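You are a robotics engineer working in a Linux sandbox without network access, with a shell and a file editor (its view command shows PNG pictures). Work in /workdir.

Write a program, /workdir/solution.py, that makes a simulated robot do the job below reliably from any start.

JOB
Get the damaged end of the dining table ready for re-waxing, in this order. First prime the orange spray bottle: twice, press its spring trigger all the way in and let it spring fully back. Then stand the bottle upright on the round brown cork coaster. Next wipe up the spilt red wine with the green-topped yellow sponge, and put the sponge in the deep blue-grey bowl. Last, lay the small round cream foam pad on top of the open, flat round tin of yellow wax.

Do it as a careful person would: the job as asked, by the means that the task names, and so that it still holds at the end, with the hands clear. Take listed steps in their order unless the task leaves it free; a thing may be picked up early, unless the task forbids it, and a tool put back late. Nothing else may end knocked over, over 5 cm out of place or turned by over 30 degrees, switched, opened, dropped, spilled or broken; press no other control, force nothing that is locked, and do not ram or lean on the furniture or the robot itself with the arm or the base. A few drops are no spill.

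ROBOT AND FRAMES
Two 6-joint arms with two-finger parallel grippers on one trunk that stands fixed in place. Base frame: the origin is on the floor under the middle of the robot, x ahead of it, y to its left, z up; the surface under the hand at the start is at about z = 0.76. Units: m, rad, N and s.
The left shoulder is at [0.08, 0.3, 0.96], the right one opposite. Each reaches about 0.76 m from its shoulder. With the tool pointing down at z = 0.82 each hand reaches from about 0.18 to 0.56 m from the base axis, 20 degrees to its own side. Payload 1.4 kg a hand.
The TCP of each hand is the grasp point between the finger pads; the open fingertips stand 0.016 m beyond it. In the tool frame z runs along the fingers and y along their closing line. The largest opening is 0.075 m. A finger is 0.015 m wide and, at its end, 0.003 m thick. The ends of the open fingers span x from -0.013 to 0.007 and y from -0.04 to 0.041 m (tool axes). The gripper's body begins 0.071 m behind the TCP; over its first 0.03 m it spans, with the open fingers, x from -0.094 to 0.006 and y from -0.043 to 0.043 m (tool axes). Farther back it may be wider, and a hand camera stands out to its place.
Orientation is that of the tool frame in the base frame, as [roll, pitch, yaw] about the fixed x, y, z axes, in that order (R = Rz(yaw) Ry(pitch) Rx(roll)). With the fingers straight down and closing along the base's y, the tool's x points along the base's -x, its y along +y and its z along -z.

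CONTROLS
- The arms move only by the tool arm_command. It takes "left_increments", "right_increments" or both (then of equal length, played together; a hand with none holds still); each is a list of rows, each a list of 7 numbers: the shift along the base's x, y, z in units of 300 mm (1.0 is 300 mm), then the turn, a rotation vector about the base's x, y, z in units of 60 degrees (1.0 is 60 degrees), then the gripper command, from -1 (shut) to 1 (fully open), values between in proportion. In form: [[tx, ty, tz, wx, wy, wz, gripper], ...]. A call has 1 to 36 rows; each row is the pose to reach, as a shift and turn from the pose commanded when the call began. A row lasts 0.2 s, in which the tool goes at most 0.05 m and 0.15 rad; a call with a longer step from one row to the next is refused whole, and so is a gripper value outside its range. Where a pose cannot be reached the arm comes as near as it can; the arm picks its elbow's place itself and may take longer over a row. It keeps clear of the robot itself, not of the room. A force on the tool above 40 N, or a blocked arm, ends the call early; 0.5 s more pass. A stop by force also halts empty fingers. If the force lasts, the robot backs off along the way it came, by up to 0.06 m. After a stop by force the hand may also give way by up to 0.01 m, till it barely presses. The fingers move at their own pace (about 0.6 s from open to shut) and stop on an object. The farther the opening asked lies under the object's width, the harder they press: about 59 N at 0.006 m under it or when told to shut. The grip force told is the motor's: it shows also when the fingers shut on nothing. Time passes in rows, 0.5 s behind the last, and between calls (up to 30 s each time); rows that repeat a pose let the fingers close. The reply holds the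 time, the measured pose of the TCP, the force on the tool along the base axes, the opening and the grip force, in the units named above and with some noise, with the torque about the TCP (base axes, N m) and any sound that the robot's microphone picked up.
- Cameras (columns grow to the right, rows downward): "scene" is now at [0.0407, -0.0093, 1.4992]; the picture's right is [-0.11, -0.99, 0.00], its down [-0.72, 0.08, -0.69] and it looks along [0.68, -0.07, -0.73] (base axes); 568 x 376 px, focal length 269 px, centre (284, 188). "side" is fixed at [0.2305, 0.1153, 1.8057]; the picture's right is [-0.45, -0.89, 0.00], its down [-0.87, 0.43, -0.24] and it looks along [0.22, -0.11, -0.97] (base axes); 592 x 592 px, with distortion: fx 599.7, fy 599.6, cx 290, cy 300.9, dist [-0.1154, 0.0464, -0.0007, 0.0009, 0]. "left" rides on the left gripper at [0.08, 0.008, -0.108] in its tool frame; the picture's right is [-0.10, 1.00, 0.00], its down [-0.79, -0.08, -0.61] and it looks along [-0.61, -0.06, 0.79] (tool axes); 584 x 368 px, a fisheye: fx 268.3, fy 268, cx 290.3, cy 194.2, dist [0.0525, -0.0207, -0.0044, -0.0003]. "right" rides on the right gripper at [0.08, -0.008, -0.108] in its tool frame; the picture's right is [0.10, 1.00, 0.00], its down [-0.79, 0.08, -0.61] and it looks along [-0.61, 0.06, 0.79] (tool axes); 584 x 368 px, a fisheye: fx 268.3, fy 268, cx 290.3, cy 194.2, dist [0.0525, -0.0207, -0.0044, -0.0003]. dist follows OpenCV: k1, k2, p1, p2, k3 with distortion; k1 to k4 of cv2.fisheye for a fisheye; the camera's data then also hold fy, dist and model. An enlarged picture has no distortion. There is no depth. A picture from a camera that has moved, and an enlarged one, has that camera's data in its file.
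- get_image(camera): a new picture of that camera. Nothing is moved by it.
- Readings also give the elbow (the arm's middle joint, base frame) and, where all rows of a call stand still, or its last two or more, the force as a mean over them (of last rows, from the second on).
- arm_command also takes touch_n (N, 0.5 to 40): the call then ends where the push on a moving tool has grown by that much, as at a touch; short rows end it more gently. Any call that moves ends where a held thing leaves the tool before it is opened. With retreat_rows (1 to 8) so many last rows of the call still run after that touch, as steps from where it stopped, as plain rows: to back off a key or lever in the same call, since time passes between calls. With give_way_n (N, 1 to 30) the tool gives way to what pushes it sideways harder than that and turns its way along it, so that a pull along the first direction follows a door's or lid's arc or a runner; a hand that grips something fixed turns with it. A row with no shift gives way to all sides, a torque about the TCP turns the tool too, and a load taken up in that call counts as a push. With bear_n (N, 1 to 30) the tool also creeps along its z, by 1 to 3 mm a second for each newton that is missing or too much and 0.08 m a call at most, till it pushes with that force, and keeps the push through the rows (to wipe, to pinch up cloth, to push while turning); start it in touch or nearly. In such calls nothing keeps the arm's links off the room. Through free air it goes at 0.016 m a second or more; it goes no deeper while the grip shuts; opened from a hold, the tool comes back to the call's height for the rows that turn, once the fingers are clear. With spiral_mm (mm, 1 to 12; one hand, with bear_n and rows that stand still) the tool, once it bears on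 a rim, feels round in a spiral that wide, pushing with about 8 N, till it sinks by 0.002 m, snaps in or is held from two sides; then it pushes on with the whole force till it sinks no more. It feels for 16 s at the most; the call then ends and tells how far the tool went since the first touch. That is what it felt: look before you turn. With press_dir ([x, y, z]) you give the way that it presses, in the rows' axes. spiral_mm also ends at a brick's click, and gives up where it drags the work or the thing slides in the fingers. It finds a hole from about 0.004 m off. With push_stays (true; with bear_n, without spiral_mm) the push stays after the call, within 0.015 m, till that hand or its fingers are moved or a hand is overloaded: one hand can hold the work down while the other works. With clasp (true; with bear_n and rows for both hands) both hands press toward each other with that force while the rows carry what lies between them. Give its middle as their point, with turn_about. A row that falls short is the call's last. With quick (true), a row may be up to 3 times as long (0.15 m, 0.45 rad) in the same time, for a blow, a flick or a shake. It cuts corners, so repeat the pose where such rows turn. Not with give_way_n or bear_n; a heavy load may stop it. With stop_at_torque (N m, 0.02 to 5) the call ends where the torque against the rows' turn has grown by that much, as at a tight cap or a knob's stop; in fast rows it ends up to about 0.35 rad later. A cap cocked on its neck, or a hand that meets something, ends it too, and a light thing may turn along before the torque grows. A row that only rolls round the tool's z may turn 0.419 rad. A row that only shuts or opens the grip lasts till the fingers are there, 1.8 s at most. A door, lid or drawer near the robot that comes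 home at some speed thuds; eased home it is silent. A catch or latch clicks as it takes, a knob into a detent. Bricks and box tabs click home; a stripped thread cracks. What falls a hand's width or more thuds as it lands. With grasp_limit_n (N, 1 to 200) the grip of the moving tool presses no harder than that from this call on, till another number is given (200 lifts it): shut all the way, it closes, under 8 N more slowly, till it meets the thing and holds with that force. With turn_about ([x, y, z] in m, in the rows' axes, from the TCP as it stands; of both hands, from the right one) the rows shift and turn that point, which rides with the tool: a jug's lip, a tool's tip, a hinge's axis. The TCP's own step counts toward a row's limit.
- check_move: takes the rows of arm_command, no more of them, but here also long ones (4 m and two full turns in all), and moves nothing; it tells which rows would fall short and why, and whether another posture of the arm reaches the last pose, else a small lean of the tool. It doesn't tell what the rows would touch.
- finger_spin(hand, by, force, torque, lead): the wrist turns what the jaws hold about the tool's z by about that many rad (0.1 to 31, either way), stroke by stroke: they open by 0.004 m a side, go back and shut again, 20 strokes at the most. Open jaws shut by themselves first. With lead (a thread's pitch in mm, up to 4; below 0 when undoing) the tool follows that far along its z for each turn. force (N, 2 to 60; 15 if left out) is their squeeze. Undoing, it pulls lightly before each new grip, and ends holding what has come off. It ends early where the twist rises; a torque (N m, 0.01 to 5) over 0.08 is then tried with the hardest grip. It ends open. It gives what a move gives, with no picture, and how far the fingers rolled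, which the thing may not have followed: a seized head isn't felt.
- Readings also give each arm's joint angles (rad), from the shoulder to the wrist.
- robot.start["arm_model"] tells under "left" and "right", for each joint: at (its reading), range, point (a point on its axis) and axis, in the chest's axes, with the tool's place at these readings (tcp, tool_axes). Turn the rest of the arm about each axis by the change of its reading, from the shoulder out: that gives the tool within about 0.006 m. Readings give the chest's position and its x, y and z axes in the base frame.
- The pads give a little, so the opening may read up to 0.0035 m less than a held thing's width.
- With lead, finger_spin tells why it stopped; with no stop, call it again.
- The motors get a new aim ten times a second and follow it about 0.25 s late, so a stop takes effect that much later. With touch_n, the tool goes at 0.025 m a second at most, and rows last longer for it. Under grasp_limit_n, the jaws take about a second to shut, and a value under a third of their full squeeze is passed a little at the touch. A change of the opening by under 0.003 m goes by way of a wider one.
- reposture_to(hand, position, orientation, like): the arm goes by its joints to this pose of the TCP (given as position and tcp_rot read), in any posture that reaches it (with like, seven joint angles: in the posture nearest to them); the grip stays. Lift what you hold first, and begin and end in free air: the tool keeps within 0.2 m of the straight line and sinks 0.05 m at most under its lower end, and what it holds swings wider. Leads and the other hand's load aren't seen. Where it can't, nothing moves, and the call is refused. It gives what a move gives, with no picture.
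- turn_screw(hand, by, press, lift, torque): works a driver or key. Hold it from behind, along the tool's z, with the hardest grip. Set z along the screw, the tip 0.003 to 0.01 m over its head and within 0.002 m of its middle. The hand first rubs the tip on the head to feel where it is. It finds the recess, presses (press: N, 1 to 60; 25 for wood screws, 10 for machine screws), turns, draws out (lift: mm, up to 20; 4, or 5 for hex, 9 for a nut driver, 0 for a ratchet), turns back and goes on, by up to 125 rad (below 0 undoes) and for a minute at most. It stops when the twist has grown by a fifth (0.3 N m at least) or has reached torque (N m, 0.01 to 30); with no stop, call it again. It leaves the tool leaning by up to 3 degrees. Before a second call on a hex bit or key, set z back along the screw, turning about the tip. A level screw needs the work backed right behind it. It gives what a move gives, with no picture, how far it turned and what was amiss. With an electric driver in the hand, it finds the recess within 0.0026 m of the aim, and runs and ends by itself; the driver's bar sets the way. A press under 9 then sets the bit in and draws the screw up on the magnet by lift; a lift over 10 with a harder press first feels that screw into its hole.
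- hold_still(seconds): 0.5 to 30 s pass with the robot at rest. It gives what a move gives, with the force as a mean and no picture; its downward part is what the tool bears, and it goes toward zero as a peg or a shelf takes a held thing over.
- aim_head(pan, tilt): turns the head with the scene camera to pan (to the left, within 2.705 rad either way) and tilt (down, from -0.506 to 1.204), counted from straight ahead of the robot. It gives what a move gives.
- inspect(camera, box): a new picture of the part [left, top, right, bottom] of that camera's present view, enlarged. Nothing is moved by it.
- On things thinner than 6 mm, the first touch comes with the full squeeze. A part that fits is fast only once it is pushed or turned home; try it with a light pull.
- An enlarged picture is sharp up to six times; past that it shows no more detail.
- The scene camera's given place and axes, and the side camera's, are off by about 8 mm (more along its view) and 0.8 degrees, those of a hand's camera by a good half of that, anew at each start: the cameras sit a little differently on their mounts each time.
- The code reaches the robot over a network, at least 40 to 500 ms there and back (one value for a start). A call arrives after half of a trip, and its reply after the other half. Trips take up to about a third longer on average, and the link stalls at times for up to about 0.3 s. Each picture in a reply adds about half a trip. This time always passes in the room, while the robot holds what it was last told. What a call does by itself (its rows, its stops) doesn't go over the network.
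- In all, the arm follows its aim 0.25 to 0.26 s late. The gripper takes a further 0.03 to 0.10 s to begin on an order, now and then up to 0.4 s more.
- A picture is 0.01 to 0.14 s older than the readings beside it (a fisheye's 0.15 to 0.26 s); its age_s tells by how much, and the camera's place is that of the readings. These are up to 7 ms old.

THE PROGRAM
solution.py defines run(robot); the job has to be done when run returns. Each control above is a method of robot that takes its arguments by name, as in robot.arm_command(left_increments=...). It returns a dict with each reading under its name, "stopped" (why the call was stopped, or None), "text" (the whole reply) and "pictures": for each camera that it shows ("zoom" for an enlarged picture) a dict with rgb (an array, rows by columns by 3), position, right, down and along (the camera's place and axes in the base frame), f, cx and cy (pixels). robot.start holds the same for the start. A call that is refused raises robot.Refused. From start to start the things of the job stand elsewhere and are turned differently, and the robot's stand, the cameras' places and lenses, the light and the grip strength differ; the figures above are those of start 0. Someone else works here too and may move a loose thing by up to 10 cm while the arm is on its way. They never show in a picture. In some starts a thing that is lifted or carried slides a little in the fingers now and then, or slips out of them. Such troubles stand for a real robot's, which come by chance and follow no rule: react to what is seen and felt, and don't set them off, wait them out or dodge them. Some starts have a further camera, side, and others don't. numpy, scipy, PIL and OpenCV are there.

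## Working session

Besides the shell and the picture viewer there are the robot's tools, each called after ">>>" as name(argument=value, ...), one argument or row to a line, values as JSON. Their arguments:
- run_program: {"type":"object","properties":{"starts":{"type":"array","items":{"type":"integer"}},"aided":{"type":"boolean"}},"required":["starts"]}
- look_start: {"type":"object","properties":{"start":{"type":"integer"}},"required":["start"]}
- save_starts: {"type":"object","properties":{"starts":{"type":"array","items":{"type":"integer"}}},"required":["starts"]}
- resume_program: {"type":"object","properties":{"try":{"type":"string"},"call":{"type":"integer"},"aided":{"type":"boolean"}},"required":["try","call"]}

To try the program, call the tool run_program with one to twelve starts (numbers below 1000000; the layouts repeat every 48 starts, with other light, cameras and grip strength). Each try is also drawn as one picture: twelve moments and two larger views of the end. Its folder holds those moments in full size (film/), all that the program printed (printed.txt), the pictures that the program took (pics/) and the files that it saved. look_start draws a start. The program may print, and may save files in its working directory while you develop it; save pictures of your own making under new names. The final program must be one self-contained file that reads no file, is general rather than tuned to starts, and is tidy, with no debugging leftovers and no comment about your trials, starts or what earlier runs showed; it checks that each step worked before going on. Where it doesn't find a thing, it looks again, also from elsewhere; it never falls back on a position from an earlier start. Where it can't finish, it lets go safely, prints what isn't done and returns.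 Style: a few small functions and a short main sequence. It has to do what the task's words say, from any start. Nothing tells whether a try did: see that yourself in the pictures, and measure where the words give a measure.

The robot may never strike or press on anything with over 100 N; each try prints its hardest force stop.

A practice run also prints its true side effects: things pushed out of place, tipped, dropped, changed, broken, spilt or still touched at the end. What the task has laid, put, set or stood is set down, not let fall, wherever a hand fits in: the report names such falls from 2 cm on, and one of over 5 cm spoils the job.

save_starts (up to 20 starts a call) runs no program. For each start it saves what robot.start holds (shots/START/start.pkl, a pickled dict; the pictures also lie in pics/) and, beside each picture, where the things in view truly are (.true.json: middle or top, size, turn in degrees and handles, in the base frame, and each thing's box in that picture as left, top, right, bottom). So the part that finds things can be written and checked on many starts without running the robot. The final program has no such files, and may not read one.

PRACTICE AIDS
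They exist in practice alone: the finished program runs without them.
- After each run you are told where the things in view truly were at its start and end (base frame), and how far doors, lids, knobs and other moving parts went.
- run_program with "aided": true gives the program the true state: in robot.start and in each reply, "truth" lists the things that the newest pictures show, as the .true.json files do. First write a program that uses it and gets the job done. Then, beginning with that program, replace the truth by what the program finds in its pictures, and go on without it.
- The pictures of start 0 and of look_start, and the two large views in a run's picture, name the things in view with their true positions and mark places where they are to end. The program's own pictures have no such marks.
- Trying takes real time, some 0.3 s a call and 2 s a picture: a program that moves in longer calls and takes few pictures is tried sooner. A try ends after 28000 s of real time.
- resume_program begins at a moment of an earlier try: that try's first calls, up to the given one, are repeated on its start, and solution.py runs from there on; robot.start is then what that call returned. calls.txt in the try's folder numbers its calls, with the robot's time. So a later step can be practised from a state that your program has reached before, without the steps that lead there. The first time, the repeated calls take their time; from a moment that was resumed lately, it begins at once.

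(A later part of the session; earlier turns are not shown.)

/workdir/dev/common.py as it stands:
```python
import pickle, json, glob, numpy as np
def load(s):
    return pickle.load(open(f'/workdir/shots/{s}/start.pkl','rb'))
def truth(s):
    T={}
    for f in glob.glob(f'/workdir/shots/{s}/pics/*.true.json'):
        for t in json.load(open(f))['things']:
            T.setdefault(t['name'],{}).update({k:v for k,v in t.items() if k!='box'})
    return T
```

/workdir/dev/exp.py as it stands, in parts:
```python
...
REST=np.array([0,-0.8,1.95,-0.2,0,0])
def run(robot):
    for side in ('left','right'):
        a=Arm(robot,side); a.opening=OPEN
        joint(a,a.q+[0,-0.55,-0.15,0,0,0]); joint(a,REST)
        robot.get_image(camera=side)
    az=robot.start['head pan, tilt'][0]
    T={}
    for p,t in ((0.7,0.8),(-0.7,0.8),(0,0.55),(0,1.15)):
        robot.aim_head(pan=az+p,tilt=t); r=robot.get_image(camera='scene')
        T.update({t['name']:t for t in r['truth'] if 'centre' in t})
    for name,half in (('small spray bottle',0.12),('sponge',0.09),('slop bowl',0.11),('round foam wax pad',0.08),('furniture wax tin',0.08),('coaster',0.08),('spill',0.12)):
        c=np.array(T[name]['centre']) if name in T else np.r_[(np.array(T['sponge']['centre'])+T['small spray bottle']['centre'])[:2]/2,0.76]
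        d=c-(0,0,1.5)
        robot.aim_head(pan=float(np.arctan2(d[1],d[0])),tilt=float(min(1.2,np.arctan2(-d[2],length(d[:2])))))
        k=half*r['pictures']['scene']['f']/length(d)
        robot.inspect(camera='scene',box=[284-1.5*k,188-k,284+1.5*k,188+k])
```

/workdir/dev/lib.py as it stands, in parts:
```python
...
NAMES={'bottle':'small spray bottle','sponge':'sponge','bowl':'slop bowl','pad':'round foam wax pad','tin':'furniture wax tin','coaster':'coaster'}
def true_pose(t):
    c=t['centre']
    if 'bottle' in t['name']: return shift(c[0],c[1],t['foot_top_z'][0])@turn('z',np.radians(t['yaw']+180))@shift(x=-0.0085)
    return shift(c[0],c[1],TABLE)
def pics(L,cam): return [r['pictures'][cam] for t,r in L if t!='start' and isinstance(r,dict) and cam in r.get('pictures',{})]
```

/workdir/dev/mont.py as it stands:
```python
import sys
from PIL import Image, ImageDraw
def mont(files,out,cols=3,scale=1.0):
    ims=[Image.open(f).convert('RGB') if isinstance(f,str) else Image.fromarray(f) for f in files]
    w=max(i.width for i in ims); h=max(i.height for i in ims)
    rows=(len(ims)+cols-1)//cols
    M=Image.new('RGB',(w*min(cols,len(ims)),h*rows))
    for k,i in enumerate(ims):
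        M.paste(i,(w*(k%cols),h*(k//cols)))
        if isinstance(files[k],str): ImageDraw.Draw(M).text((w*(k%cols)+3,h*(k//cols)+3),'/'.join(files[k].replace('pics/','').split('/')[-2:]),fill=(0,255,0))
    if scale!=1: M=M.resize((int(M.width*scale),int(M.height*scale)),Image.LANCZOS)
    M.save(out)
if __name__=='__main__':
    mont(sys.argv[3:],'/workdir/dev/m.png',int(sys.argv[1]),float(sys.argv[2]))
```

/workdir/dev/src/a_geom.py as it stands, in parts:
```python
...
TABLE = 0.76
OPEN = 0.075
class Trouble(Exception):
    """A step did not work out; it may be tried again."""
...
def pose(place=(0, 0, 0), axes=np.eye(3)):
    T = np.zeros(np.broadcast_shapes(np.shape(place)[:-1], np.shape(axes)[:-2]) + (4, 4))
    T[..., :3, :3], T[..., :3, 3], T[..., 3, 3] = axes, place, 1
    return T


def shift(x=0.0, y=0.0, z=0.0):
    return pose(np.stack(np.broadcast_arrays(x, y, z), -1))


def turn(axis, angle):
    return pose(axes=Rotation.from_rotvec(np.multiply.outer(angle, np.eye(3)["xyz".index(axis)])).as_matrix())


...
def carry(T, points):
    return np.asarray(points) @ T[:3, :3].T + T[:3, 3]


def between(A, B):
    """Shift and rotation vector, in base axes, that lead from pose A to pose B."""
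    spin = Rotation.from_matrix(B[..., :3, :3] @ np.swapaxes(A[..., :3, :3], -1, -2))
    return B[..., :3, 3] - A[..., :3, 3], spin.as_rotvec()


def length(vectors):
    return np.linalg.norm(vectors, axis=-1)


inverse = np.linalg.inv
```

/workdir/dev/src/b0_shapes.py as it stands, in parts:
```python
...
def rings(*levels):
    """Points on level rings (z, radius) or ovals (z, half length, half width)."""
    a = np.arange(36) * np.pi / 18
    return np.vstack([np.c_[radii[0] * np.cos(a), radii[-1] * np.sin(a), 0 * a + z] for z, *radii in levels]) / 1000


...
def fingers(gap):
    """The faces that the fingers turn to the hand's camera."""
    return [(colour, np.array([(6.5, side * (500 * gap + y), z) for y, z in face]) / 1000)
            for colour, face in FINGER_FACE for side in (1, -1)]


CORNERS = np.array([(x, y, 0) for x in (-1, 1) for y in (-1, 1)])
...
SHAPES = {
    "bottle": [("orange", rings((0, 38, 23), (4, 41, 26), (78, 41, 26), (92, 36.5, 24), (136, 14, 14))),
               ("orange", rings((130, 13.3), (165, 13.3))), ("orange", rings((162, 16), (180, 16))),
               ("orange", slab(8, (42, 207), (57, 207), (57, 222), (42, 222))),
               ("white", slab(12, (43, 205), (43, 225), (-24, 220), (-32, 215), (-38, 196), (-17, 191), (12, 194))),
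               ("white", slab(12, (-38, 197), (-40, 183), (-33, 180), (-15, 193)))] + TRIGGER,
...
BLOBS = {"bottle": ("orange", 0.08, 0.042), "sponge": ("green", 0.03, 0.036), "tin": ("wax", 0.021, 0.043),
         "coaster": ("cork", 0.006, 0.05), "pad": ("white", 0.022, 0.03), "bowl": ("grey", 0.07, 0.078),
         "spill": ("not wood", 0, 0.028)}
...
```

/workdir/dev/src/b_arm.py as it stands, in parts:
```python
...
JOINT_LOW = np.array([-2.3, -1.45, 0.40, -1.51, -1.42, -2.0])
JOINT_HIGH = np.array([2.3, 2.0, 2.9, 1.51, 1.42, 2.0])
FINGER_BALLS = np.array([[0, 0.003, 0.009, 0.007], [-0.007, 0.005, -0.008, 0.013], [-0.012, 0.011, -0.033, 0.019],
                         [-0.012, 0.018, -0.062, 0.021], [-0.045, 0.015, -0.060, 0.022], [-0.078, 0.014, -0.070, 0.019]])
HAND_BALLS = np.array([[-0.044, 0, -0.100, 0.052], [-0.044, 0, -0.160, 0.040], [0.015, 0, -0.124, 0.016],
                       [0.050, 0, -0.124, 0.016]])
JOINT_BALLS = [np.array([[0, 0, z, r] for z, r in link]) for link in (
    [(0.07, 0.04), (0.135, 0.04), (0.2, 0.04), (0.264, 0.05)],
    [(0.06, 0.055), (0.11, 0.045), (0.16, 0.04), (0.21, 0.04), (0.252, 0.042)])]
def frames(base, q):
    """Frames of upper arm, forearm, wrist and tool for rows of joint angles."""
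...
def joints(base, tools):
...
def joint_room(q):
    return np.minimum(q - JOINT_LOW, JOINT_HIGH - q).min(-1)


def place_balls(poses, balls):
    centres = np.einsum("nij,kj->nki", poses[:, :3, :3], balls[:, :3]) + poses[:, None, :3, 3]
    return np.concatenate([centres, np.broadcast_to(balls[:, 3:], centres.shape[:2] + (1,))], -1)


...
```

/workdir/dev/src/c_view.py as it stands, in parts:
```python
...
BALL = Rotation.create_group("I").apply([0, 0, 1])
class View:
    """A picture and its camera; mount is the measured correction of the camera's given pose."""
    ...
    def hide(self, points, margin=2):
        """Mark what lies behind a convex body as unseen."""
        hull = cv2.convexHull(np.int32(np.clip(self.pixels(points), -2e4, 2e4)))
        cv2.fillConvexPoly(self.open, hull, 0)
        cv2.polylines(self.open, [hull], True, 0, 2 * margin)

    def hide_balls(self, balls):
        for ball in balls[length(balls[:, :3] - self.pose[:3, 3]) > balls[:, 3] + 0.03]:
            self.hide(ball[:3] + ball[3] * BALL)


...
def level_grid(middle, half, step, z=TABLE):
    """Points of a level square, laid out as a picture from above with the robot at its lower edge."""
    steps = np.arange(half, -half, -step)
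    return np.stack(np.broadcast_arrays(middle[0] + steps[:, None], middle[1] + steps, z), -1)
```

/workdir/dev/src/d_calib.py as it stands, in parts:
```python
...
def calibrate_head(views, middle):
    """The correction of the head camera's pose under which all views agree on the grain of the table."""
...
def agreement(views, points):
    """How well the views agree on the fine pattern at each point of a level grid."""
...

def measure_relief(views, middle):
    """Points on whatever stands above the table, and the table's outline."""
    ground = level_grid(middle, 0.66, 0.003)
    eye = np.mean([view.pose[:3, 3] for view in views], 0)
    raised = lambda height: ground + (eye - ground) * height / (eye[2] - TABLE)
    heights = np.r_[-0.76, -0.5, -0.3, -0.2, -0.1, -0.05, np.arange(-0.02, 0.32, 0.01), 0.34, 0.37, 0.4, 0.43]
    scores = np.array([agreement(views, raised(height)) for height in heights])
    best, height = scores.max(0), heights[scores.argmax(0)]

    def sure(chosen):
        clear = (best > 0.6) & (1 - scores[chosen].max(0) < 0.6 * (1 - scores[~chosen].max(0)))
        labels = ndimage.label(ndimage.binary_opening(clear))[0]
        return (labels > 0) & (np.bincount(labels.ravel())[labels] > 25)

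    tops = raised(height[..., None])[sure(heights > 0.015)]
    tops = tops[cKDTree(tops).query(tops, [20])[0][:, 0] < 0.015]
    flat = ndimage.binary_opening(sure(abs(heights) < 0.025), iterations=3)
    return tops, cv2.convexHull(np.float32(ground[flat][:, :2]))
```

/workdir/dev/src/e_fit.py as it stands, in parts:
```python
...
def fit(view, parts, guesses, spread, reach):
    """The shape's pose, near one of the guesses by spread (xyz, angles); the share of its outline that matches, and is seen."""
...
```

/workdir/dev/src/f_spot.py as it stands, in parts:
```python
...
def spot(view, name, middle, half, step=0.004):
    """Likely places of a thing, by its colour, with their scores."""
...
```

View /workdir/dev/m.png

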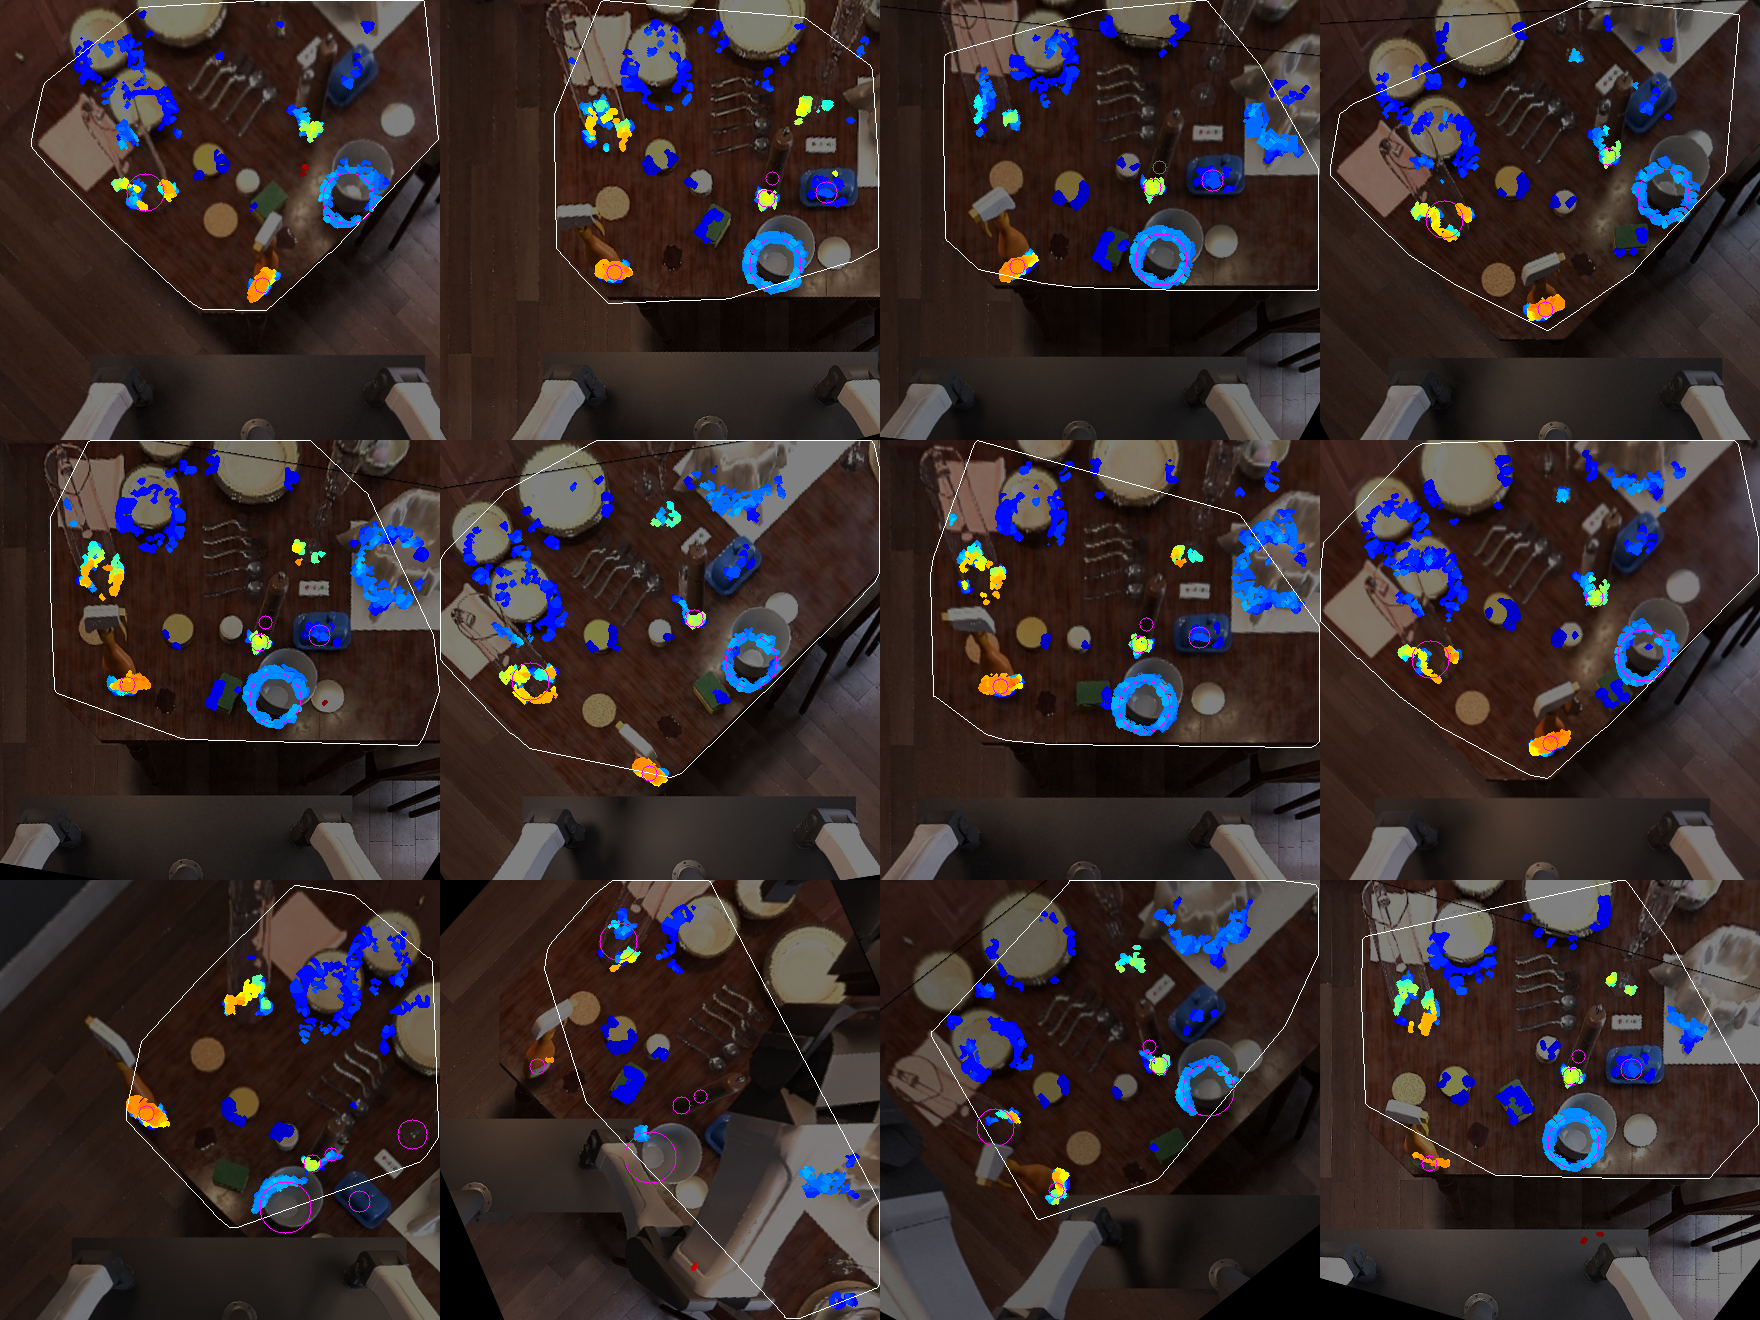

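```bash
cd /workdir/dev; python3 - <<'E'
s=open('src/d_calib.py').read()
a=s.index('def measure_relief')
s=s[:a]+'''def measure_relief(views, middle):
    """Points on whatever stands above the table: each line of sight ends at the height where the views agree best."""
    ground = level_grid(middle, 0.66, 0.003)
    eye = np.mean([view.pose[:3, 3] for view in views], 0)
    raised = lambda height: ground + (eye - ground) * height / (eye[2] - TABLE)
    heights = np.r_[-0.76, -0.5, -0.3, -0.2, -0.1, -0.05, np.arange(-0.02, 0.305, 0.01), 0.33, 0.37, 0.42]
    scores = np.array([agreement(views, raised(height)) for height in heights])
    above = (heights > 0.015) & (heights < 0.305)
    best = scores[above].max(0)
    sure = ndimage.binary_opening((best > 0.6) & (1 - best < 0.6 * (1 - scores[~above].max(0))))
    tops = raised(heights[scores.argmax(0)][..., None])[sure]
    return tops[cKDTree(tops).query(tops, [25])[0][:, 0] < 0.015]


'''
open('src/d_calib.py','w').write(s)

s=open('src/b_arm.py').read()
a=s.index('def place_balls')
s=s[:a]+'''def within_limits(q):
    """The nearest posture that the joints allow."""
    short = np.maximum(JOINT_LOW[2] - q[..., 2:3], 0)
    return np.clip(q + short * np.array([0, -0.49, 1, -0.51, 0, 0]), JOINT_LOW, JOINT_HIGH)


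def place_balls(poses, balls):
    centres = np.einsum("nij,kj->nki", poses[:, :3, :3], balls[:, :3]) + poses[:, None, :3, 3]
    return np.concatenate([centres, np.broadcast_to(balls[:, 3:], centres.shape[:2] + (1,))], -1)


def straight(corners, step):
    """Poses along straight lines from corner to corner, without the first."""
    legs = []
    for start, goal in zip(corners, corners[1:]):
        move, spin = between(start, goal)
        count = int(max(length(move) / step, length(spin) / min(0.12, 6 * step))) + 1
        part = np.arange(1, count + 1)[:, None] / count
        legs.append(pose(start[:3, 3] + part * move, Rotation.from_rotvec(part * spin).as_matrix() @ start[:3, :3]))
    return np.concatenate(legs)


class Arm:
    def __init__(self, robot, side):
        self.robot, self.side = robot, side
        self.base = np.array([0.06, 0.3 if side == "left" else -0.3, 0.96])
        self.note(robot.start)
        self.aim, self.opening, self.heard = self.tool, self.gap, ""
        self.mount = np.eye(4)
        self.held = self.grip = None

    def note(self, reply):
        read = lambda key: reply[f"{self.side}_{key}"]
        self.tool = pose(read("position"), Rotation.from_euler("xyz", read("tcp_rot")).as_matrix())
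        self.q = joints(self.base, self.tool)[0]
        self.gap, self.squeeze = read("finger_gap"), read("grasp_force")

    def balls(self, q):
        """Balls (x, y, z, radius) that cover the arm, fingertips first, for each row of joint angles."""
        upper, fore, wrist, tool = frames(self.base, q)
        finger = FINGER_BALLS + [0, self.gap / 2, 0, 0]
        camera = [0.091, 0.03 * self.base[1], -0.122, 0.021]
        hand = np.vstack([np.hstack([finger, finger * [1, -1, 1, 1]]).reshape(-1, 4), HAND_BALLS, camera])
        parts = zip((tool, wrist, upper, fore), (hand, np.array([[-0.035, 0, 0, 0.04]]), *JOINT_BALLS))
        return np.concatenate([place_balls(*part) for part in parts], 1)

    def play(self, poses, **options):
        """Go through the poses, or as near to them as the joints allow."""
        poses = straight([self.aim, *frames(self.base, within_limits(joints(self.base, poses)))[3]], 0.045)
        for first in range(0, len(poses), 36):
            part = poses[first:first + 36]
            move, spin = between(self.aim, part)
            rows = np.c_[move / 0.3, spin / (np.pi / 3), np.full(len(part), np.clip(2 * self.opening / OPEN - 1, -1, 1))]
            reply = self.robot.arm_command(**{f"{self.side}_increments": rows.tolist()}, **options)
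            self.note(reply)
            self.aim, self.heard = self.tool if reply["stopped"] else part[-1], self.heard + reply["text"]
            if reply["stopped"]:
                raise Trouble(f"the {self.side} arm was stopped: {reply['stopped']}")

    def line(self, goal, step=0.02, **options):
        self.play(straight([self.aim, goal], step), **options)

    def settle(self, goal, within=0.0015, step=0.015):
        """The soft joints stop short, so the aim is corrected until the readings meet the goal."""
        for gain in (1, 0.8, 0.8, 0.7, 0.6, 0.6):
            move, spin = between(self.tool, goal)
            if length(move) < within and length(spin) < 0.03:
                break
            spin = spin if gain == 1 else spin * (length(spin) > 0.03)
            self.line(pose(self.aim[:3, 3] + gain * move, Rotation.from_rotvec(spin).as_matrix() @ self.aim[:3, :3]), step)

    def jaws(self, opening, force=200):
        """Open or shut the fingers and wait until they stand still."""
        self.opening = opening
        for _ in range(6):
            before = self.gap
            self.play([self.aim] * 2, grasp_limit_n=force)
            if min(abs(self.gap - before), abs(self.gap - opening) / 3) < 0.0006:
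                break


'''
s=s.replace("[(0.07, 0.04), (0.135, 0.04),","[(0.135, 0.04),")
s=s.replace("FINGER_BALLS = ","REST = np.array([0, -0.8, 1.95, -0.2, 0, 0])\nFINGER_BALLS = ",1)
open('src/b_arm.py','w').write(s)
E
cat > src/g_scene.py <<'E'


# ---------------------------------------------------------------- looking

PLATE = CORNERS * (0.12, 0.42, 0) + (0.04, 0, 0.893)


class Scene:
    """The robot, what it has seen of the table, and how far the job has got."""

    def __init__(self, robot):
        self.robot = robot
        self.arms = [Arm(robot, "left"), Arm(robot, "right")]
        self.middle = carry(turn("z", robot.start["head pan, tilt"][0]), [0.6, 0, TABLE])
        self.mount = np.eye(4)
        self.places, self.clutter = {}, np.zeros((0, 3))
        self.presses = 0

    def view(self, camera, box=None):
        """A new picture, with the robot's own body marked as unseen."""
        mount = next((arm.mount for arm in self.arms if arm.side == camera), self.mount)
        reply = self.robot.inspect(camera=camera, box=box) if box else self.robot.get_image(camera=camera)
        view = View(reply["pictures"]["zoom" if box else camera], mount)
        view.camera = camera
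        if camera == "scene":
            view.hide(PLATE)
        for arm in self.arms:
            view.hide_balls(arm.balls(arm.q)[0, :13 if arm.side == camera else None])
        return view

    def look_toward(self, point, aside=0.0, tilt=None):
        x, y, z = np.subtract(point, (-0.045, 0, 1.5))
        tilt = tilt or min(np.arctan2(-z, np.hypot(x, y) - 0.08), 1.2)
        self.robot.aim_head(pan=float(np.clip(np.arctan2(y, x) + aside, -2.7, 2.7)), tilt=float(tilt))
        return self.view("scene")

    def close_up(self, wide, point, radius):
        pixels = np.clip(wide.pixels(point + radius * BALL), 0, wide.rgb.shape[1::-1])
        return self.view(wide.camera, [*pixels.min(0).tolist(), *pixels.max(0).tolist()])

    def hide_things(self, view, name):
        """Mark what the bottle or a held thing hides of the named one."""
        places = {"bottle": self.places.get("bottle")} | {arm.held: arm.tool @ inverse(arm.grip) for arm in self.arms if arm.held}
        for other, place in places.items():
            for _, points in SHAPES[other] if other != name and place is not None else ():
                view.hide(carry(place, points), 1 + int(view.focal[0] / 250))
        return view

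    def keep(self, name, place):
        """Note where a thing is; its own relief no longer counts as clutter."""
        self.places[name] = place
        own = np.vstack([points for _, points in SHAPES[name]])
        off = self.clutter - place[:3, 3]
        self.clutter = self.clutter[(length(off[:, :2]) > length(own[:, :2]).max() + 0.025) | (off[:, 2] > own[:, 2].max() + 0.04)]
        return place


def calibrate_hand(scene, arm):
    """Correct the hand camera's given pose by where it sees the fingers."""
    for swing in (0, 0.5, -0.5):
        arm.play(frames(arm.base, REST + [0, 0, 0, 0, swing, 0])[3][[0, 0, 0]])
        view = View(scene.robot.get_image(camera=arm.side)["pictures"][arm.side])
        guesses = pose(np.outer(np.linspace(-0.02, 0.02, 9), view.pose[:3, 2])) @ arm.tool
        seen, match, _ = fit(view, fingers(arm.gap), guesses, [0.008] * 3 + [0.012] * 3, 0.018)
        dbg("fingers", arm.side, (inverse(arm.tool) @ seen)[:3, 3], match)
        if match > 0.6:
            arm.mount = inverse(view.pose) @ arm.tool @ inverse(seen) @ view.pose
            return


def survey(scene):
    """Raise the arms out of sight, calibrate the cameras and map the table."""
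    for arm in scene.arms:
        arm.play(frames(arm.base, joint_path([arm.q, arm.q + [0, -0.55, -0.15, 0, 0, 0], REST]))[3])
        arm.jaws(OPEN)
        calibrate_hand(scene, arm)
    wide = scene.look_toward(scene.middle)
    likely = [point for name in SHAPES for _, point in spot(wide, name, scene.middle, 0.7)[:1]]
    scene.middle = np.r_[np.median(likely + [scene.middle], 0)[:2], TABLE]
    views = [scene.look_toward(scene.middle, aside, tilt)
             for aside, tilt in ((0.8, 0.85), (0.45, 0.6), (0.3, 1.2), (-0.3, 1.2), (-0.45, 0.6), (-0.8, 0.85))]
    scene.mount = calibrate_head(views, scene.middle)
    for view in views:
        view.pose = view.given @ scene.mount
    scene.clutter = measure_relief(views, 1.15 * scene.middle)
    keep("relief", scene.clutter)
    keep("mounts", [scene.mount] + [arm.mount for arm in scene.arms])
    wide = scene.look_toward(scene.middle)
    for name in SHAPES:
        search(scene, wide, name, scene.middle, 0.7)


def search(scene, wide, name, middle, half):
    """Enlarge the likely places of a wide picture; returns the thing's pose where its outline matches, else None."""
    best, found = 0.5, None
    turns = turn("z", {"bottle": np.arange(18) * np.pi / 9, "sponge": np.arange(12) * np.pi / 12}.get(name, [0]))
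    for score, point in spot(scene.hide_things(wide, name), name, middle, half):
        view = scene.hide_things(scene.close_up(wide, point, 0.16 if name == "bottle" else BLOBS[name][2] + 0.06), name)
        loose = 1 if wide.camera == "scene" else 8
        spread = [0.03, 0.03, 0.002 * loose, 0.005 * loose, 0.005 * loose, 0.4 if len(turns) > 1 else 0.001]
        place, match, seen = fit(view, SHAPES[name], shift(*point[:2], TABLE) @ turns, spread, 0.04)
        dbg("search", name, point, score, place[:3, 3], match, seen)
        if match > best and seen > 0.2:
            best, found = match, place
        if best > 0.65:
            break
    return found if found is None else scene.keep(name, found)
E
cat > src/h_plan.py <<'E'


# ---------------------------------------------------------------- planning

def obstacles(scene, arm, ignore=()):
    """A search tree of columns under all that stands on the table, with the robot's plate, pole and other arm."""
    tops = [scene.clutter]
    for name in set(scene.places) - {*ignore, arm.held}:
        for _, points in SHAPES[name]:
            inner = points if name == "bowl" else (points[::2, None] + points[1::2]).reshape(-1, 3) / 2
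            tops.append(carry(scene.places[name], np.vstack([points, inner])))
    thin = lambda points: np.unique(np.round(points / 0.006), axis=0) * 0.006
    columns = (thin(np.vstack(tops)) - np.outer(np.arange(0, 0.3, 0.012), [0, 0, 1])[:, None]).reshape(-1, 3)
    plate = np.mgrid[-0.08:0.161:0.015, -0.42:0.421:0.015, 0.893:0.9].reshape(3, -1).T
    other = next(each for each in scene.arms if each is not arm)
    balls = np.vstack([other.balls(other.q)[0], [*other.base, 0.05], [(-0.045, 0, z, 0.04) for z in np.arange(0.9, 1.5, 0.05)]])
    body = (balls[:, None, :3] + balls[:, None, 3:] * BALL).reshape(-1, 3)
    return cKDTree(np.vstack([thin(columns[columns[:, 2] > TABLE]), plate, body]))


def clearance(tree, arm, q):
    """The least distance from the arm and its load to the obstacles, and from the arm to the table, per posture."""
    balls = arm.balls(q)
    above = (balls[:, 6:, 2] - balls[:, 6:, 3]).min(1) - TABLE
    if arm.held:
        balls = np.concatenate([balls, place_balls(frames(arm.base, q)[3] @ inverse(arm.grip), LOAD_BALLS[arm.held])], 1)
    apart = np.minimum(tree.query(balls[..., :3], distance_upper_bound=0.12)[0], 0.12) - balls[..., 3]
    return np.minimum(apart.min(1), 1.5 * above)


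def awkwardness(tree, arm, tools):
    """A cost for each tool pose, which grows near obstacles and joint limits and is infinite past them."""
    q = joints(arm.base, tools)
    room, cost = joint_room(q), np.full(len(q), np.inf)
    if (room > 0).any():
        apart = clearance(tree, arm, q[room > 0])
        cost[room > 0] = np.where(apart > 0, 4 * np.maximum(1 - apart / 0.04, 0) ** 2, np.inf)
    return (cost + np.maximum(1 - room / 0.25, 0) ** 2).reshape(np.shape(tools)[:-2])


def joint_path(corners):
    legs = [np.linspace(a, b, int(length((b - a) * [1.5, 1.5, 1.2, 1, 1, 1]) / 0.09) + 2)[1:] for a, b in zip(corners, corners[1:])]
    return np.concatenate(legs)


def travel(scene, arm, goal):
    """Move the empty hand to the joint angles, arching as high over the table as it must."""
    tree = obstacles(scene, arm)
    start = within_limits(joints(arm.base, arm.aim)[0])
    over = lambda q: [q, *within_limits(joints(arm.base, shift(z=np.array([0.08, 0.18, 0.3])) @ frames(arm.base, q)[3])),
                      within_limits(q - [0, 0.6, 0, 0, 0, 0])]
    paths = [joint_path([start, a, b, goal]) for a in over(start) for b in over(goal)]
    costs = [len(path) + 60 * (np.maximum(1 - clearance(tree, arm, path) / 0.06, 0) ** 3).sum() for path in paths]
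    dbg("travel", np.argmin(costs), clearance(tree, arm, paths[np.argmin(costs)]).min())
    arm.play(frames(arm.base, paths[np.argmin(costs)])[3])


def grips(point, headings, tilts, leans=(0,), rolls=(0,), depth=0.0):
    """Tool poses in a thing's frame, with the point that far along the fingers, for all mixes of the angles (degrees)."""
    h, t, l, r = np.radians(list(itertools.product(headings, tilts, leans, rolls))).T
    return pose(point) @ turn("z", h) @ turn("x", l) @ turn("y", np.pi - t) @ turn("z", r) @ shift(z=-depth), t, l
E
cat >> lib.py <<'E'
def dbg(*a): pass
def keep(*a): pass
E
cat > plan_test.py <<'E'
exec(open('lib.py').read())
from common import load,truth
class R: pass
def make(s):
    r=R(); r.start=load(s); T=truth(s); sc=Scene(r)
    for a in sc.arms: a.q=REST; a.tool=a.aim=frames(a.base,REST)[3][0]
    cl=[]
    for N,t in T.items():
        if 'top' in t: t.setdefault('centre',t['top'])
        if N in NAMES.values():
            n=[k for k in NAMES if NAMES[k]==N][0]; P=true_pose(t)
            if n=='sponge':
                c=np.array(t['corners'])[:,:2]; e=max([c[1]-c[0],c[2]-c[1]],key=length); P=P@turn('z',np.arctan2(e[1],e[0]))
            sc.places[n]=P
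        elif 'size' in t and 'foot_top_z' in t and t['foot_top_z'][1]>0.775:
            cl.append(carry(shift(*t['centre'][:2])@turn('z',np.radians(t['yaw'])),rings((t['foot_top_z'][1]*1e3,t['size'][0]*500,t['size'][1]*500))))
    sc.clutter=np.vstack(cl); return sc
E
cat > t.py <<'E'
exec(open('plan_test.py').read())
for s in range(48):
    sc=make(s); o=[]
    for a in sc.arms:
        G,t,l=grips((0,0,0.012),(0,180),range(-30,50,10),(-24,-16,-8,0,8,16,24),depth=0.016)
        c=awkwardness(obstacles(sc,a,['sponge']),a,sc.places['sponge']@G)
        B=sc.places['bowl']@shift(z=0.02)@turn('z',np.arange(24)*np.pi/12)
        G0=grips((0,0,0.012),(0,180),range(-30,50,10),(0,)*7,depth=0.016)[0]
        d=awkwardness(obstacles(sc,a,['sponge']),a,B[:,None]@G0).min(0)
        k=np.argmin(c+(l/0.25)**2); k2=np.argmin(c+d+(l/0.25)**2)
        o.append('%s %4.1f t%3.0f l%3.0f / %4.1f'%(a.side[0],c[k],np.degrees(t[k]),np.degrees(l[k]),(c+d)[k2]))
    for a in sc.arms:
        G,t,l=grips((0,0,0.009),range(0,360,10),(0,15,25,35,40,45),depth=0.016)
        tr=obstacles(sc,a,['pad']); c=awkwardness(tr,a,sc.places['pad']@G)
        B=sc.places['tin']@shift(z=0.022)@turn('z',np.arange(36)*np.pi/18)
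        d=awkwardness(obstacles(sc,a,['pad','tin']),a,B[:,None]@G).min(0); k=np.argmin(c+d)
        o.append('%s %4.1f %4.1f/%4.1f t%2.0f'%(a.side[0],c.min(),d.min(),(c+d)[k],np.degrees(t[k])))
    for a in sc.arms:
        G,t,l=grips((0.015,0,0.152),(90,-90),(90,80,70),depth=0.003)
        tr=obstacles(sc,a,['bottle']); c=awkwardness(tr,a,sc.places['bottle']@G)+awkwardness(tr,a,sc.places['bottle']@G@shift(z=-0.045))
        o.append('%s %s'%(a.side[0],c.reshape(2,3).min(0).round(1)))
    print('%2d'%s,' | '.join(o))
E
time python3 t.py
```

```text
 0 l  0.0 t 30 l  0 /  inf | r  0.0 t-10 l  0 /  2.2 | l  inf  2.1/ inf t 0 | r  inf  inf/ inf t 0 | l [inf 0.2 0. ] | r [inf inf inf]
 1 l  1.8 t 40 l  8 /  inf | r  2.3 t 30 l 16 /  5.3 | l  inf  inf/ inf t 0 | r  inf  inf/ inf t 0 | l [inf inf inf] | r [inf 0.1 0. ]
 2 l  0.1 t 20 l  0 /  3.4 | r  0.0 t  0 l  0 /  2.5 | l  0.7  0.0/ 0.7 t40 | r  1.3  1.6/ inf t 0 | l [inf inf inf] | r [inf inf inf]
 3 l  0.0 t 30 l  0 /  inf | r  0.0 t 40 l  0 /  2.0 | l  1.1  inf/ inf t 0 | r  inf  inf/ inf t 0 | l [inf inf 1.1] | r [1.3 inf inf]
 4 l  0.0 t 30 l  0 /  2.7 | r  0.0 t-20 l  0 /  1.9 | l  1.2  0.0/ 1.2 t45 | r  1.2  0.0/ 1.2 t45 | l [inf inf inf] | r [inf inf inf]
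 5 l  0.7 t 40 l -8 /  inf | r  0.7 t 40 l -8 /  2.6 | l  inf  2.1/ inf t 0 | r  inf  inf/ inf t 0 | l [inf 0.9 0. ] | r [0. 0. 0.]
 6 l  0.0 t 30 l  0 /  inf | r  0.0 t 30 l  0 /  2.2 | l  1.2  inf/ inf t 0 | r  0.0  inf/ inf t 0 | l [inf 1.5 0.1] | r [0.1 0.  0. ]
 7 l  0.0 t 40 l  0 /  inf | r  0.0 t 30 l  0 /  2.0 | l  inf  inf/ inf t 0 | r  1.5  inf/ inf t 0 | l [inf inf 0.4] | r [0.3 0.  0. ]
 8 l  0.0 t 20 l  0 /  inf | r  0.0 t-10 l  0 /  1.9 | l  inf  0.0/ inf t 0 | r  0.2  0.0/ 0.2 t40 | l [inf inf 0.1] | r [0.2 0.  0.9]
 9 l  0.0 t 30 l  0 /  inf | r  0.0 t-10 l  0 /  2.2 | l  inf  0.0/ inf t 0 | r  1.3  0.0/ 1.3 t45 | l [inf inf inf] | r [0. 0. 0.]
10 l  inf t-30 l-24 /  inf | r  0.0 t-20 l  0 /  3.4 | l  0.2  0.0/ 0.2 t45 | r  0.0  inf/ inf t 0 | l [inf inf inf] | r [inf inf inf]
11 l  0.3 t 40 l -8 /  3.7 | r  0.3 t 40 l -8 /  3.2 | l  0.0  inf/ inf t 0 | r  0.5  inf/ inf t 0 | l [inf inf inf] | r [0. 0. 0.]
12 l  0.0 t 40 l  0 /  inf | r  0.0 t-10 l  0 /  2.5 | l  inf  0.0/ inf t 0 | r  0.1  0.1/ 0.3 t45 | l [0.8 0.2 0. ] | r [0. 0. 0.]
13 l  1.4 t-10 l-16 /  inf | r  2.5 t 10 l-16 /  4.5 | l  inf  0.0/ inf t 0 | r  3.2  inf/ inf t 0 | l [inf inf 0.8] | r [inf inf inf]
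14 l  0.3 t 40 l -8 /  inf | r  0.3 t 40 l -8 /  2.2 | l  inf  0.9/ inf t 0 | r  inf  inf/ inf t 0 | l [inf  0.  0.] | r [0. 0. 0.]
15 l  0.1 t 20 l -8 /  inf | r  0.0 t  0 l  0 /  2.1 | l  1.5  0.1/ 1.8 t40 | r  1.0  0.0/ 1.0 t35 | l [inf inf inf] | r [0.3 0.  0. ]
16 l  0.0 t  0 l  8 /  4.6 | r  0.0 t 20 l  0 /  2.0 | l  0.5  0.0/ 0.5 t35 | r  0.0  0.7/ 1.8 t45 | l [inf inf inf] | r [0. 0. 0.]
17 l  0.0 t 40 l -8 /  inf | r  0.0 t 40 l -8 /  2.9 | l  inf  0.3/ inf t 0 | r  2.1  inf/ inf t 0 | l [inf inf 0.2] | r [0. 0. 0.]
18 l  0.8 t 20 l -8 /  inf | r  0.2 t  0 l  0 /  2.3 | l  0.0  inf/ inf t 0 | r  0.0  inf/ inf t 0 | l [inf 0.6 0. ] | r [0. 0. 0.]
19 l  0.0 t 30 l  0 /  inf | r  0.0 t 30 l  0 /  2.1 | l  0.2  inf/ inf t 0 | r  0.5  inf/ inf t 0 | l [inf inf 0.2] | r [0.1 0.  0. ]
20 l  0.1 t 40 l -8 /  inf | r  0.1 t 40 l -8 /  2.5 | l  inf  2.2/ inf t 0 | r  2.3  inf/ inf t 0 | l [inf inf inf] | r [0. 0. 0.]
21 l  0.0 t 20 l  0 /  2.9 | r  0.0 t-10 l  0 /  2.4 | l  0.0  inf/ inf t 0 | r  0.0  inf/ inf t 0 | l [inf  1.  0.] | r [0. 0. 0.]
22 l  0.8 t 40 l -8 /  inf | r  0.8 t 40 l -8 /  3.0 | l  0.0  0.0/ 0.0 t40 | r  inf  inf/ inf t 0 | l [inf inf inf] | r [inf inf inf]
23 l  0.0 t-30 l  0 /  inf | r  0.0 t  0 l  0 /  2.0 | l  inf  0.0/ inf t 0 | r  0.5  0.1/ 0.5 t45 | l [inf 0.9 0. ] | r [0.9 0.3 inf]
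24 l  0.5 t 40 l -8 /  3.3 | r  0.5 t 40 l -8 /  4.3 | l  0.1  inf/ inf t 0 | r  0.4  inf/ inf t 0 | l [inf inf inf] | r [inf inf inf]
25 l  0.0 t-20 l -8 /  inf | r  0.0 t  0 l  0 /  2.0 | l  inf  inf/ inf t 0 | r  1.4  inf/ inf t 0 | l [inf inf 0.1] | r [inf inf inf]
26 l  0.0 t 40 l -8 /  inf | r  0.0 t 10 l  0 /  1.8 | l  inf  0.0/ inf t 0 | r  inf  0.0/ inf t 0 | l [inf inf 0.2] | r [1.1 inf inf]
27 l  0.0 t 40 l  0 /  2.9 | r  0.0 t-30 l  0 /  2.0 | l  2.2  2.1/ 4.3 t45 | r  2.9  inf/ inf t 0 | l [inf 0.2 0. ] | r [0. 0. 0.]
28 l  0.0 t 30 l  0 /  inf | r  0.2 t 10 l  0 /  2.1 | l  0.1  0.0/ 0.1 t40 | r  1.4  inf/ inf t 0 | l [inf  0.  0.] | r [0.3 inf inf]
29 l  0.0 t 30 l  0 /  inf | r  0.0 t 30 l  0 /  2.1 | l  inf  0.0/ inf t 0 | r  2.5  0.0/ 2.7 t45 | l [inf inf 0.6] | r [inf inf inf]
30 l  0.5 t 40 l -8 /  inf | r  0.0 t 10 l  0 /  2.0 | l  inf  0.0/ inf t 0 | r  inf  0.0/ inf t 0 | l [inf 0.5 0. ] | r [inf 0.7 inf]
31 l  0.1 t 40 l  0 /  inf | r  0.1 t 40 l  0 /  2.0 | l  0.2  0.4/ 0.5 t45 | r  0.0  inf/ inf t 0 | l [inf inf inf] | r [0. 0. 0.]
32 l  inf t-30 l-24 /  inf | r  1.0 t 40 l -8 /  3.0 | l  inf  inf/ inf t 0 | r  0.0  inf/ inf t 0 | l [inf inf inf] | r [inf  3. inf]
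33 l  0.0 t 10 l  0 /  inf | r  0.0 t-10 l  0 /  1.9 | l  inf  0.1/ inf t 0 | r  0.0  0.0/ 0.2 t45 | l [inf inf 0.3] | r [0.7 0.  0. ]
34 l  0.0 t-30 l  0 /  1.9 | r  0.0 t  0 l  0 /  2.4 | l  0.1  0.0/ 0.1 t40 | r  0.0  0.0/ 1.7 t40 | l [0.1 0.  0. ] | r [inf inf inf]
35 l  0.0 t 40 l  0 /  inf | r  0.0 t 40 l  0 /  2.9 | l  inf  inf/ inf t 0 | r  inf  inf/ inf t 0 | l [inf inf inf] | r [0. 0. 0.]
36 l  0.0 t 40 l -8 /  inf | r  0.0 t 40 l -8 /  2.3 | l  inf  0.1/ inf t 0 | r  0.1  0.0/ 0.1 t40 | l [1.3 0.  0. ] | r [inf 0.9 0. ]
37 l  0.0 t 40 l  0 /  inf | r  0.0 t 40 l  0 /  2.1 | l  inf  1.5/ inf t 0 | r  0.5  inf/ inf t 0 | l [inf 1.4 0.1] | r [0.6 0.  0. ]
38 l  0.0 t 30 l -8 /  inf | r  0.0 t  0 l  0 /  2.1 | l  inf  inf/ inf t 0 | r  0.5  0.9/ 2.4 t45 | l [inf inf inf] | r [inf inf inf]
39 l  0.0 t-20 l  0 /  inf | r  0.2 t-10 l  0 /  2.0 | l  inf  0.0/ inf t 0 | r  0.3  0.0/ 0.3 t45 | l [inf inf 0.1] | r [0.1 0.  0. ]
40 l  inf t-30 l-24 /  inf | r  0.0 t-10 l  0 /  3.4 | l  inf  inf/ inf t 0 | r  0.0  0.0/ 0.0 t 0 | l [inf inf inf] | r [inf inf inf]
41 l  0.0 t 20 l  0 /  2.0 | r  0.0 t 10 l -8 /  2.9 | l  0.0  0.0/ 0.0 t35 | r  inf  inf/ inf t 0 | l [inf inf inf] | r [inf inf inf]
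42 l  0.0 t-20 l  0 /  inf | r  0.0 t-10 l  0 /  2.0 | l  0.2  0.0/ 0.2 t45 | r  0.1  inf/ inf t 0 | l [inf inf inf] | r [0. 0. 0.]
43 l  0.0 t  0 l -8 /  inf | r  0.0 t  0 l  0 /  2.0 | l  1.3  inf/ inf t 0 | r  0.0  inf/ inf t 0 | l [inf inf inf] | r [inf inf inf]
44 l  0.0 t 30 l  0 /  inf | r  0.0 t-20 l  0 /  2.0 | l  inf  inf/ inf t 0 | r  2.7  inf/ inf t 0 | l [inf inf inf] | r [inf inf inf]
45 l  0.2 t 30 l-24 /  inf | r  0.8 t 20 l -8 /  2.7 | l  inf  0.0/ inf t 0 | r  inf  0.0/ inf t 0 | l [inf inf 2.2] | r [inf inf inf]
46 l  0.3 t 20 l  0 /  inf | r  0.0 t-10 l  0 /  2.0 | l  0.2  0.0/ 0.2 t40 | r  0.0  0.0/ 0.0 t35 | l [inf 1.3 0. ] | r [0. 0. 0.]
47 l  0.0 t 30 l  0 /  inf | r  0.0 t  0 l -8 /  2.5 | l  inf  1.9/ inf t 0 | r  1.2  inf/ inf t 0 | l [inf 0.2 0. ] | r [inf inf inf]
real	0m27.386s
user	0m27.281s
sys	0m0.178s
```

```bash
cd /workdir/dev; cat > t.py <<'E'
exec(open('plan_test.py').read())
o=[]
for s in range(48):
    sc=make(s)
    o.append([min(length((sc.places[n][:3,3]-a.base)[:2]) for a in sc.arms) for n in('pad','tin','coaster','sponge','bowl')])
o=np.array(o)
for k in range(5): print([(int(i),round(float(o[i,k]),3)) for i in np.argsort(-o[:,k])[:10]])
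r=load(9); v=View(r['pictures']['scene'])
L=log('005_start0'); ims=[L[2][1]['pictures']['zoom']['rgb'],L[4][1]['pictures']['zoom']['rgb'],L[7][1]['pictures']['zoom']['rgb']]
mont(ims,'m.png',3,1)
E
python3 t.py
```

```text
[(30, 0.723), (5, 0.7), (1, 0.684), (3, 0.677), (35, 0.675), (7, 0.672), (23, 0.67), (0, 0.668), (45, 0.661), (12, 0.659)]
[(44, 0.724), (25, 0.718), (6, 0.716), (18, 0.716), (3, 0.715), (19, 0.711), (1, 0.71), (43, 0.705), (7, 0.698), (32, 0.696)]
[(34, 0.7), (5, 0.664), (14, 0.625), (12, 0.617), (7, 0.614), (19, 0.612), (17, 0.611), (33, 0.602), (23, 0.601), (47, 0.595)]
[(1, 0.622), (35, 0.602), (7, 0.578), (3, 0.57), (45, 0.535), (30, 0.52), (17, 0.519), (47, 0.512), (16, 0.506), (28, 0.502)]
[(10, 0.616), (1, 0.595), (32, 0.552), (22, 0.54), (41, 0.507), (17, 0.461), (19, 0.451), (23, 0.447), (20, 0.439), (47, 0.436)]
```

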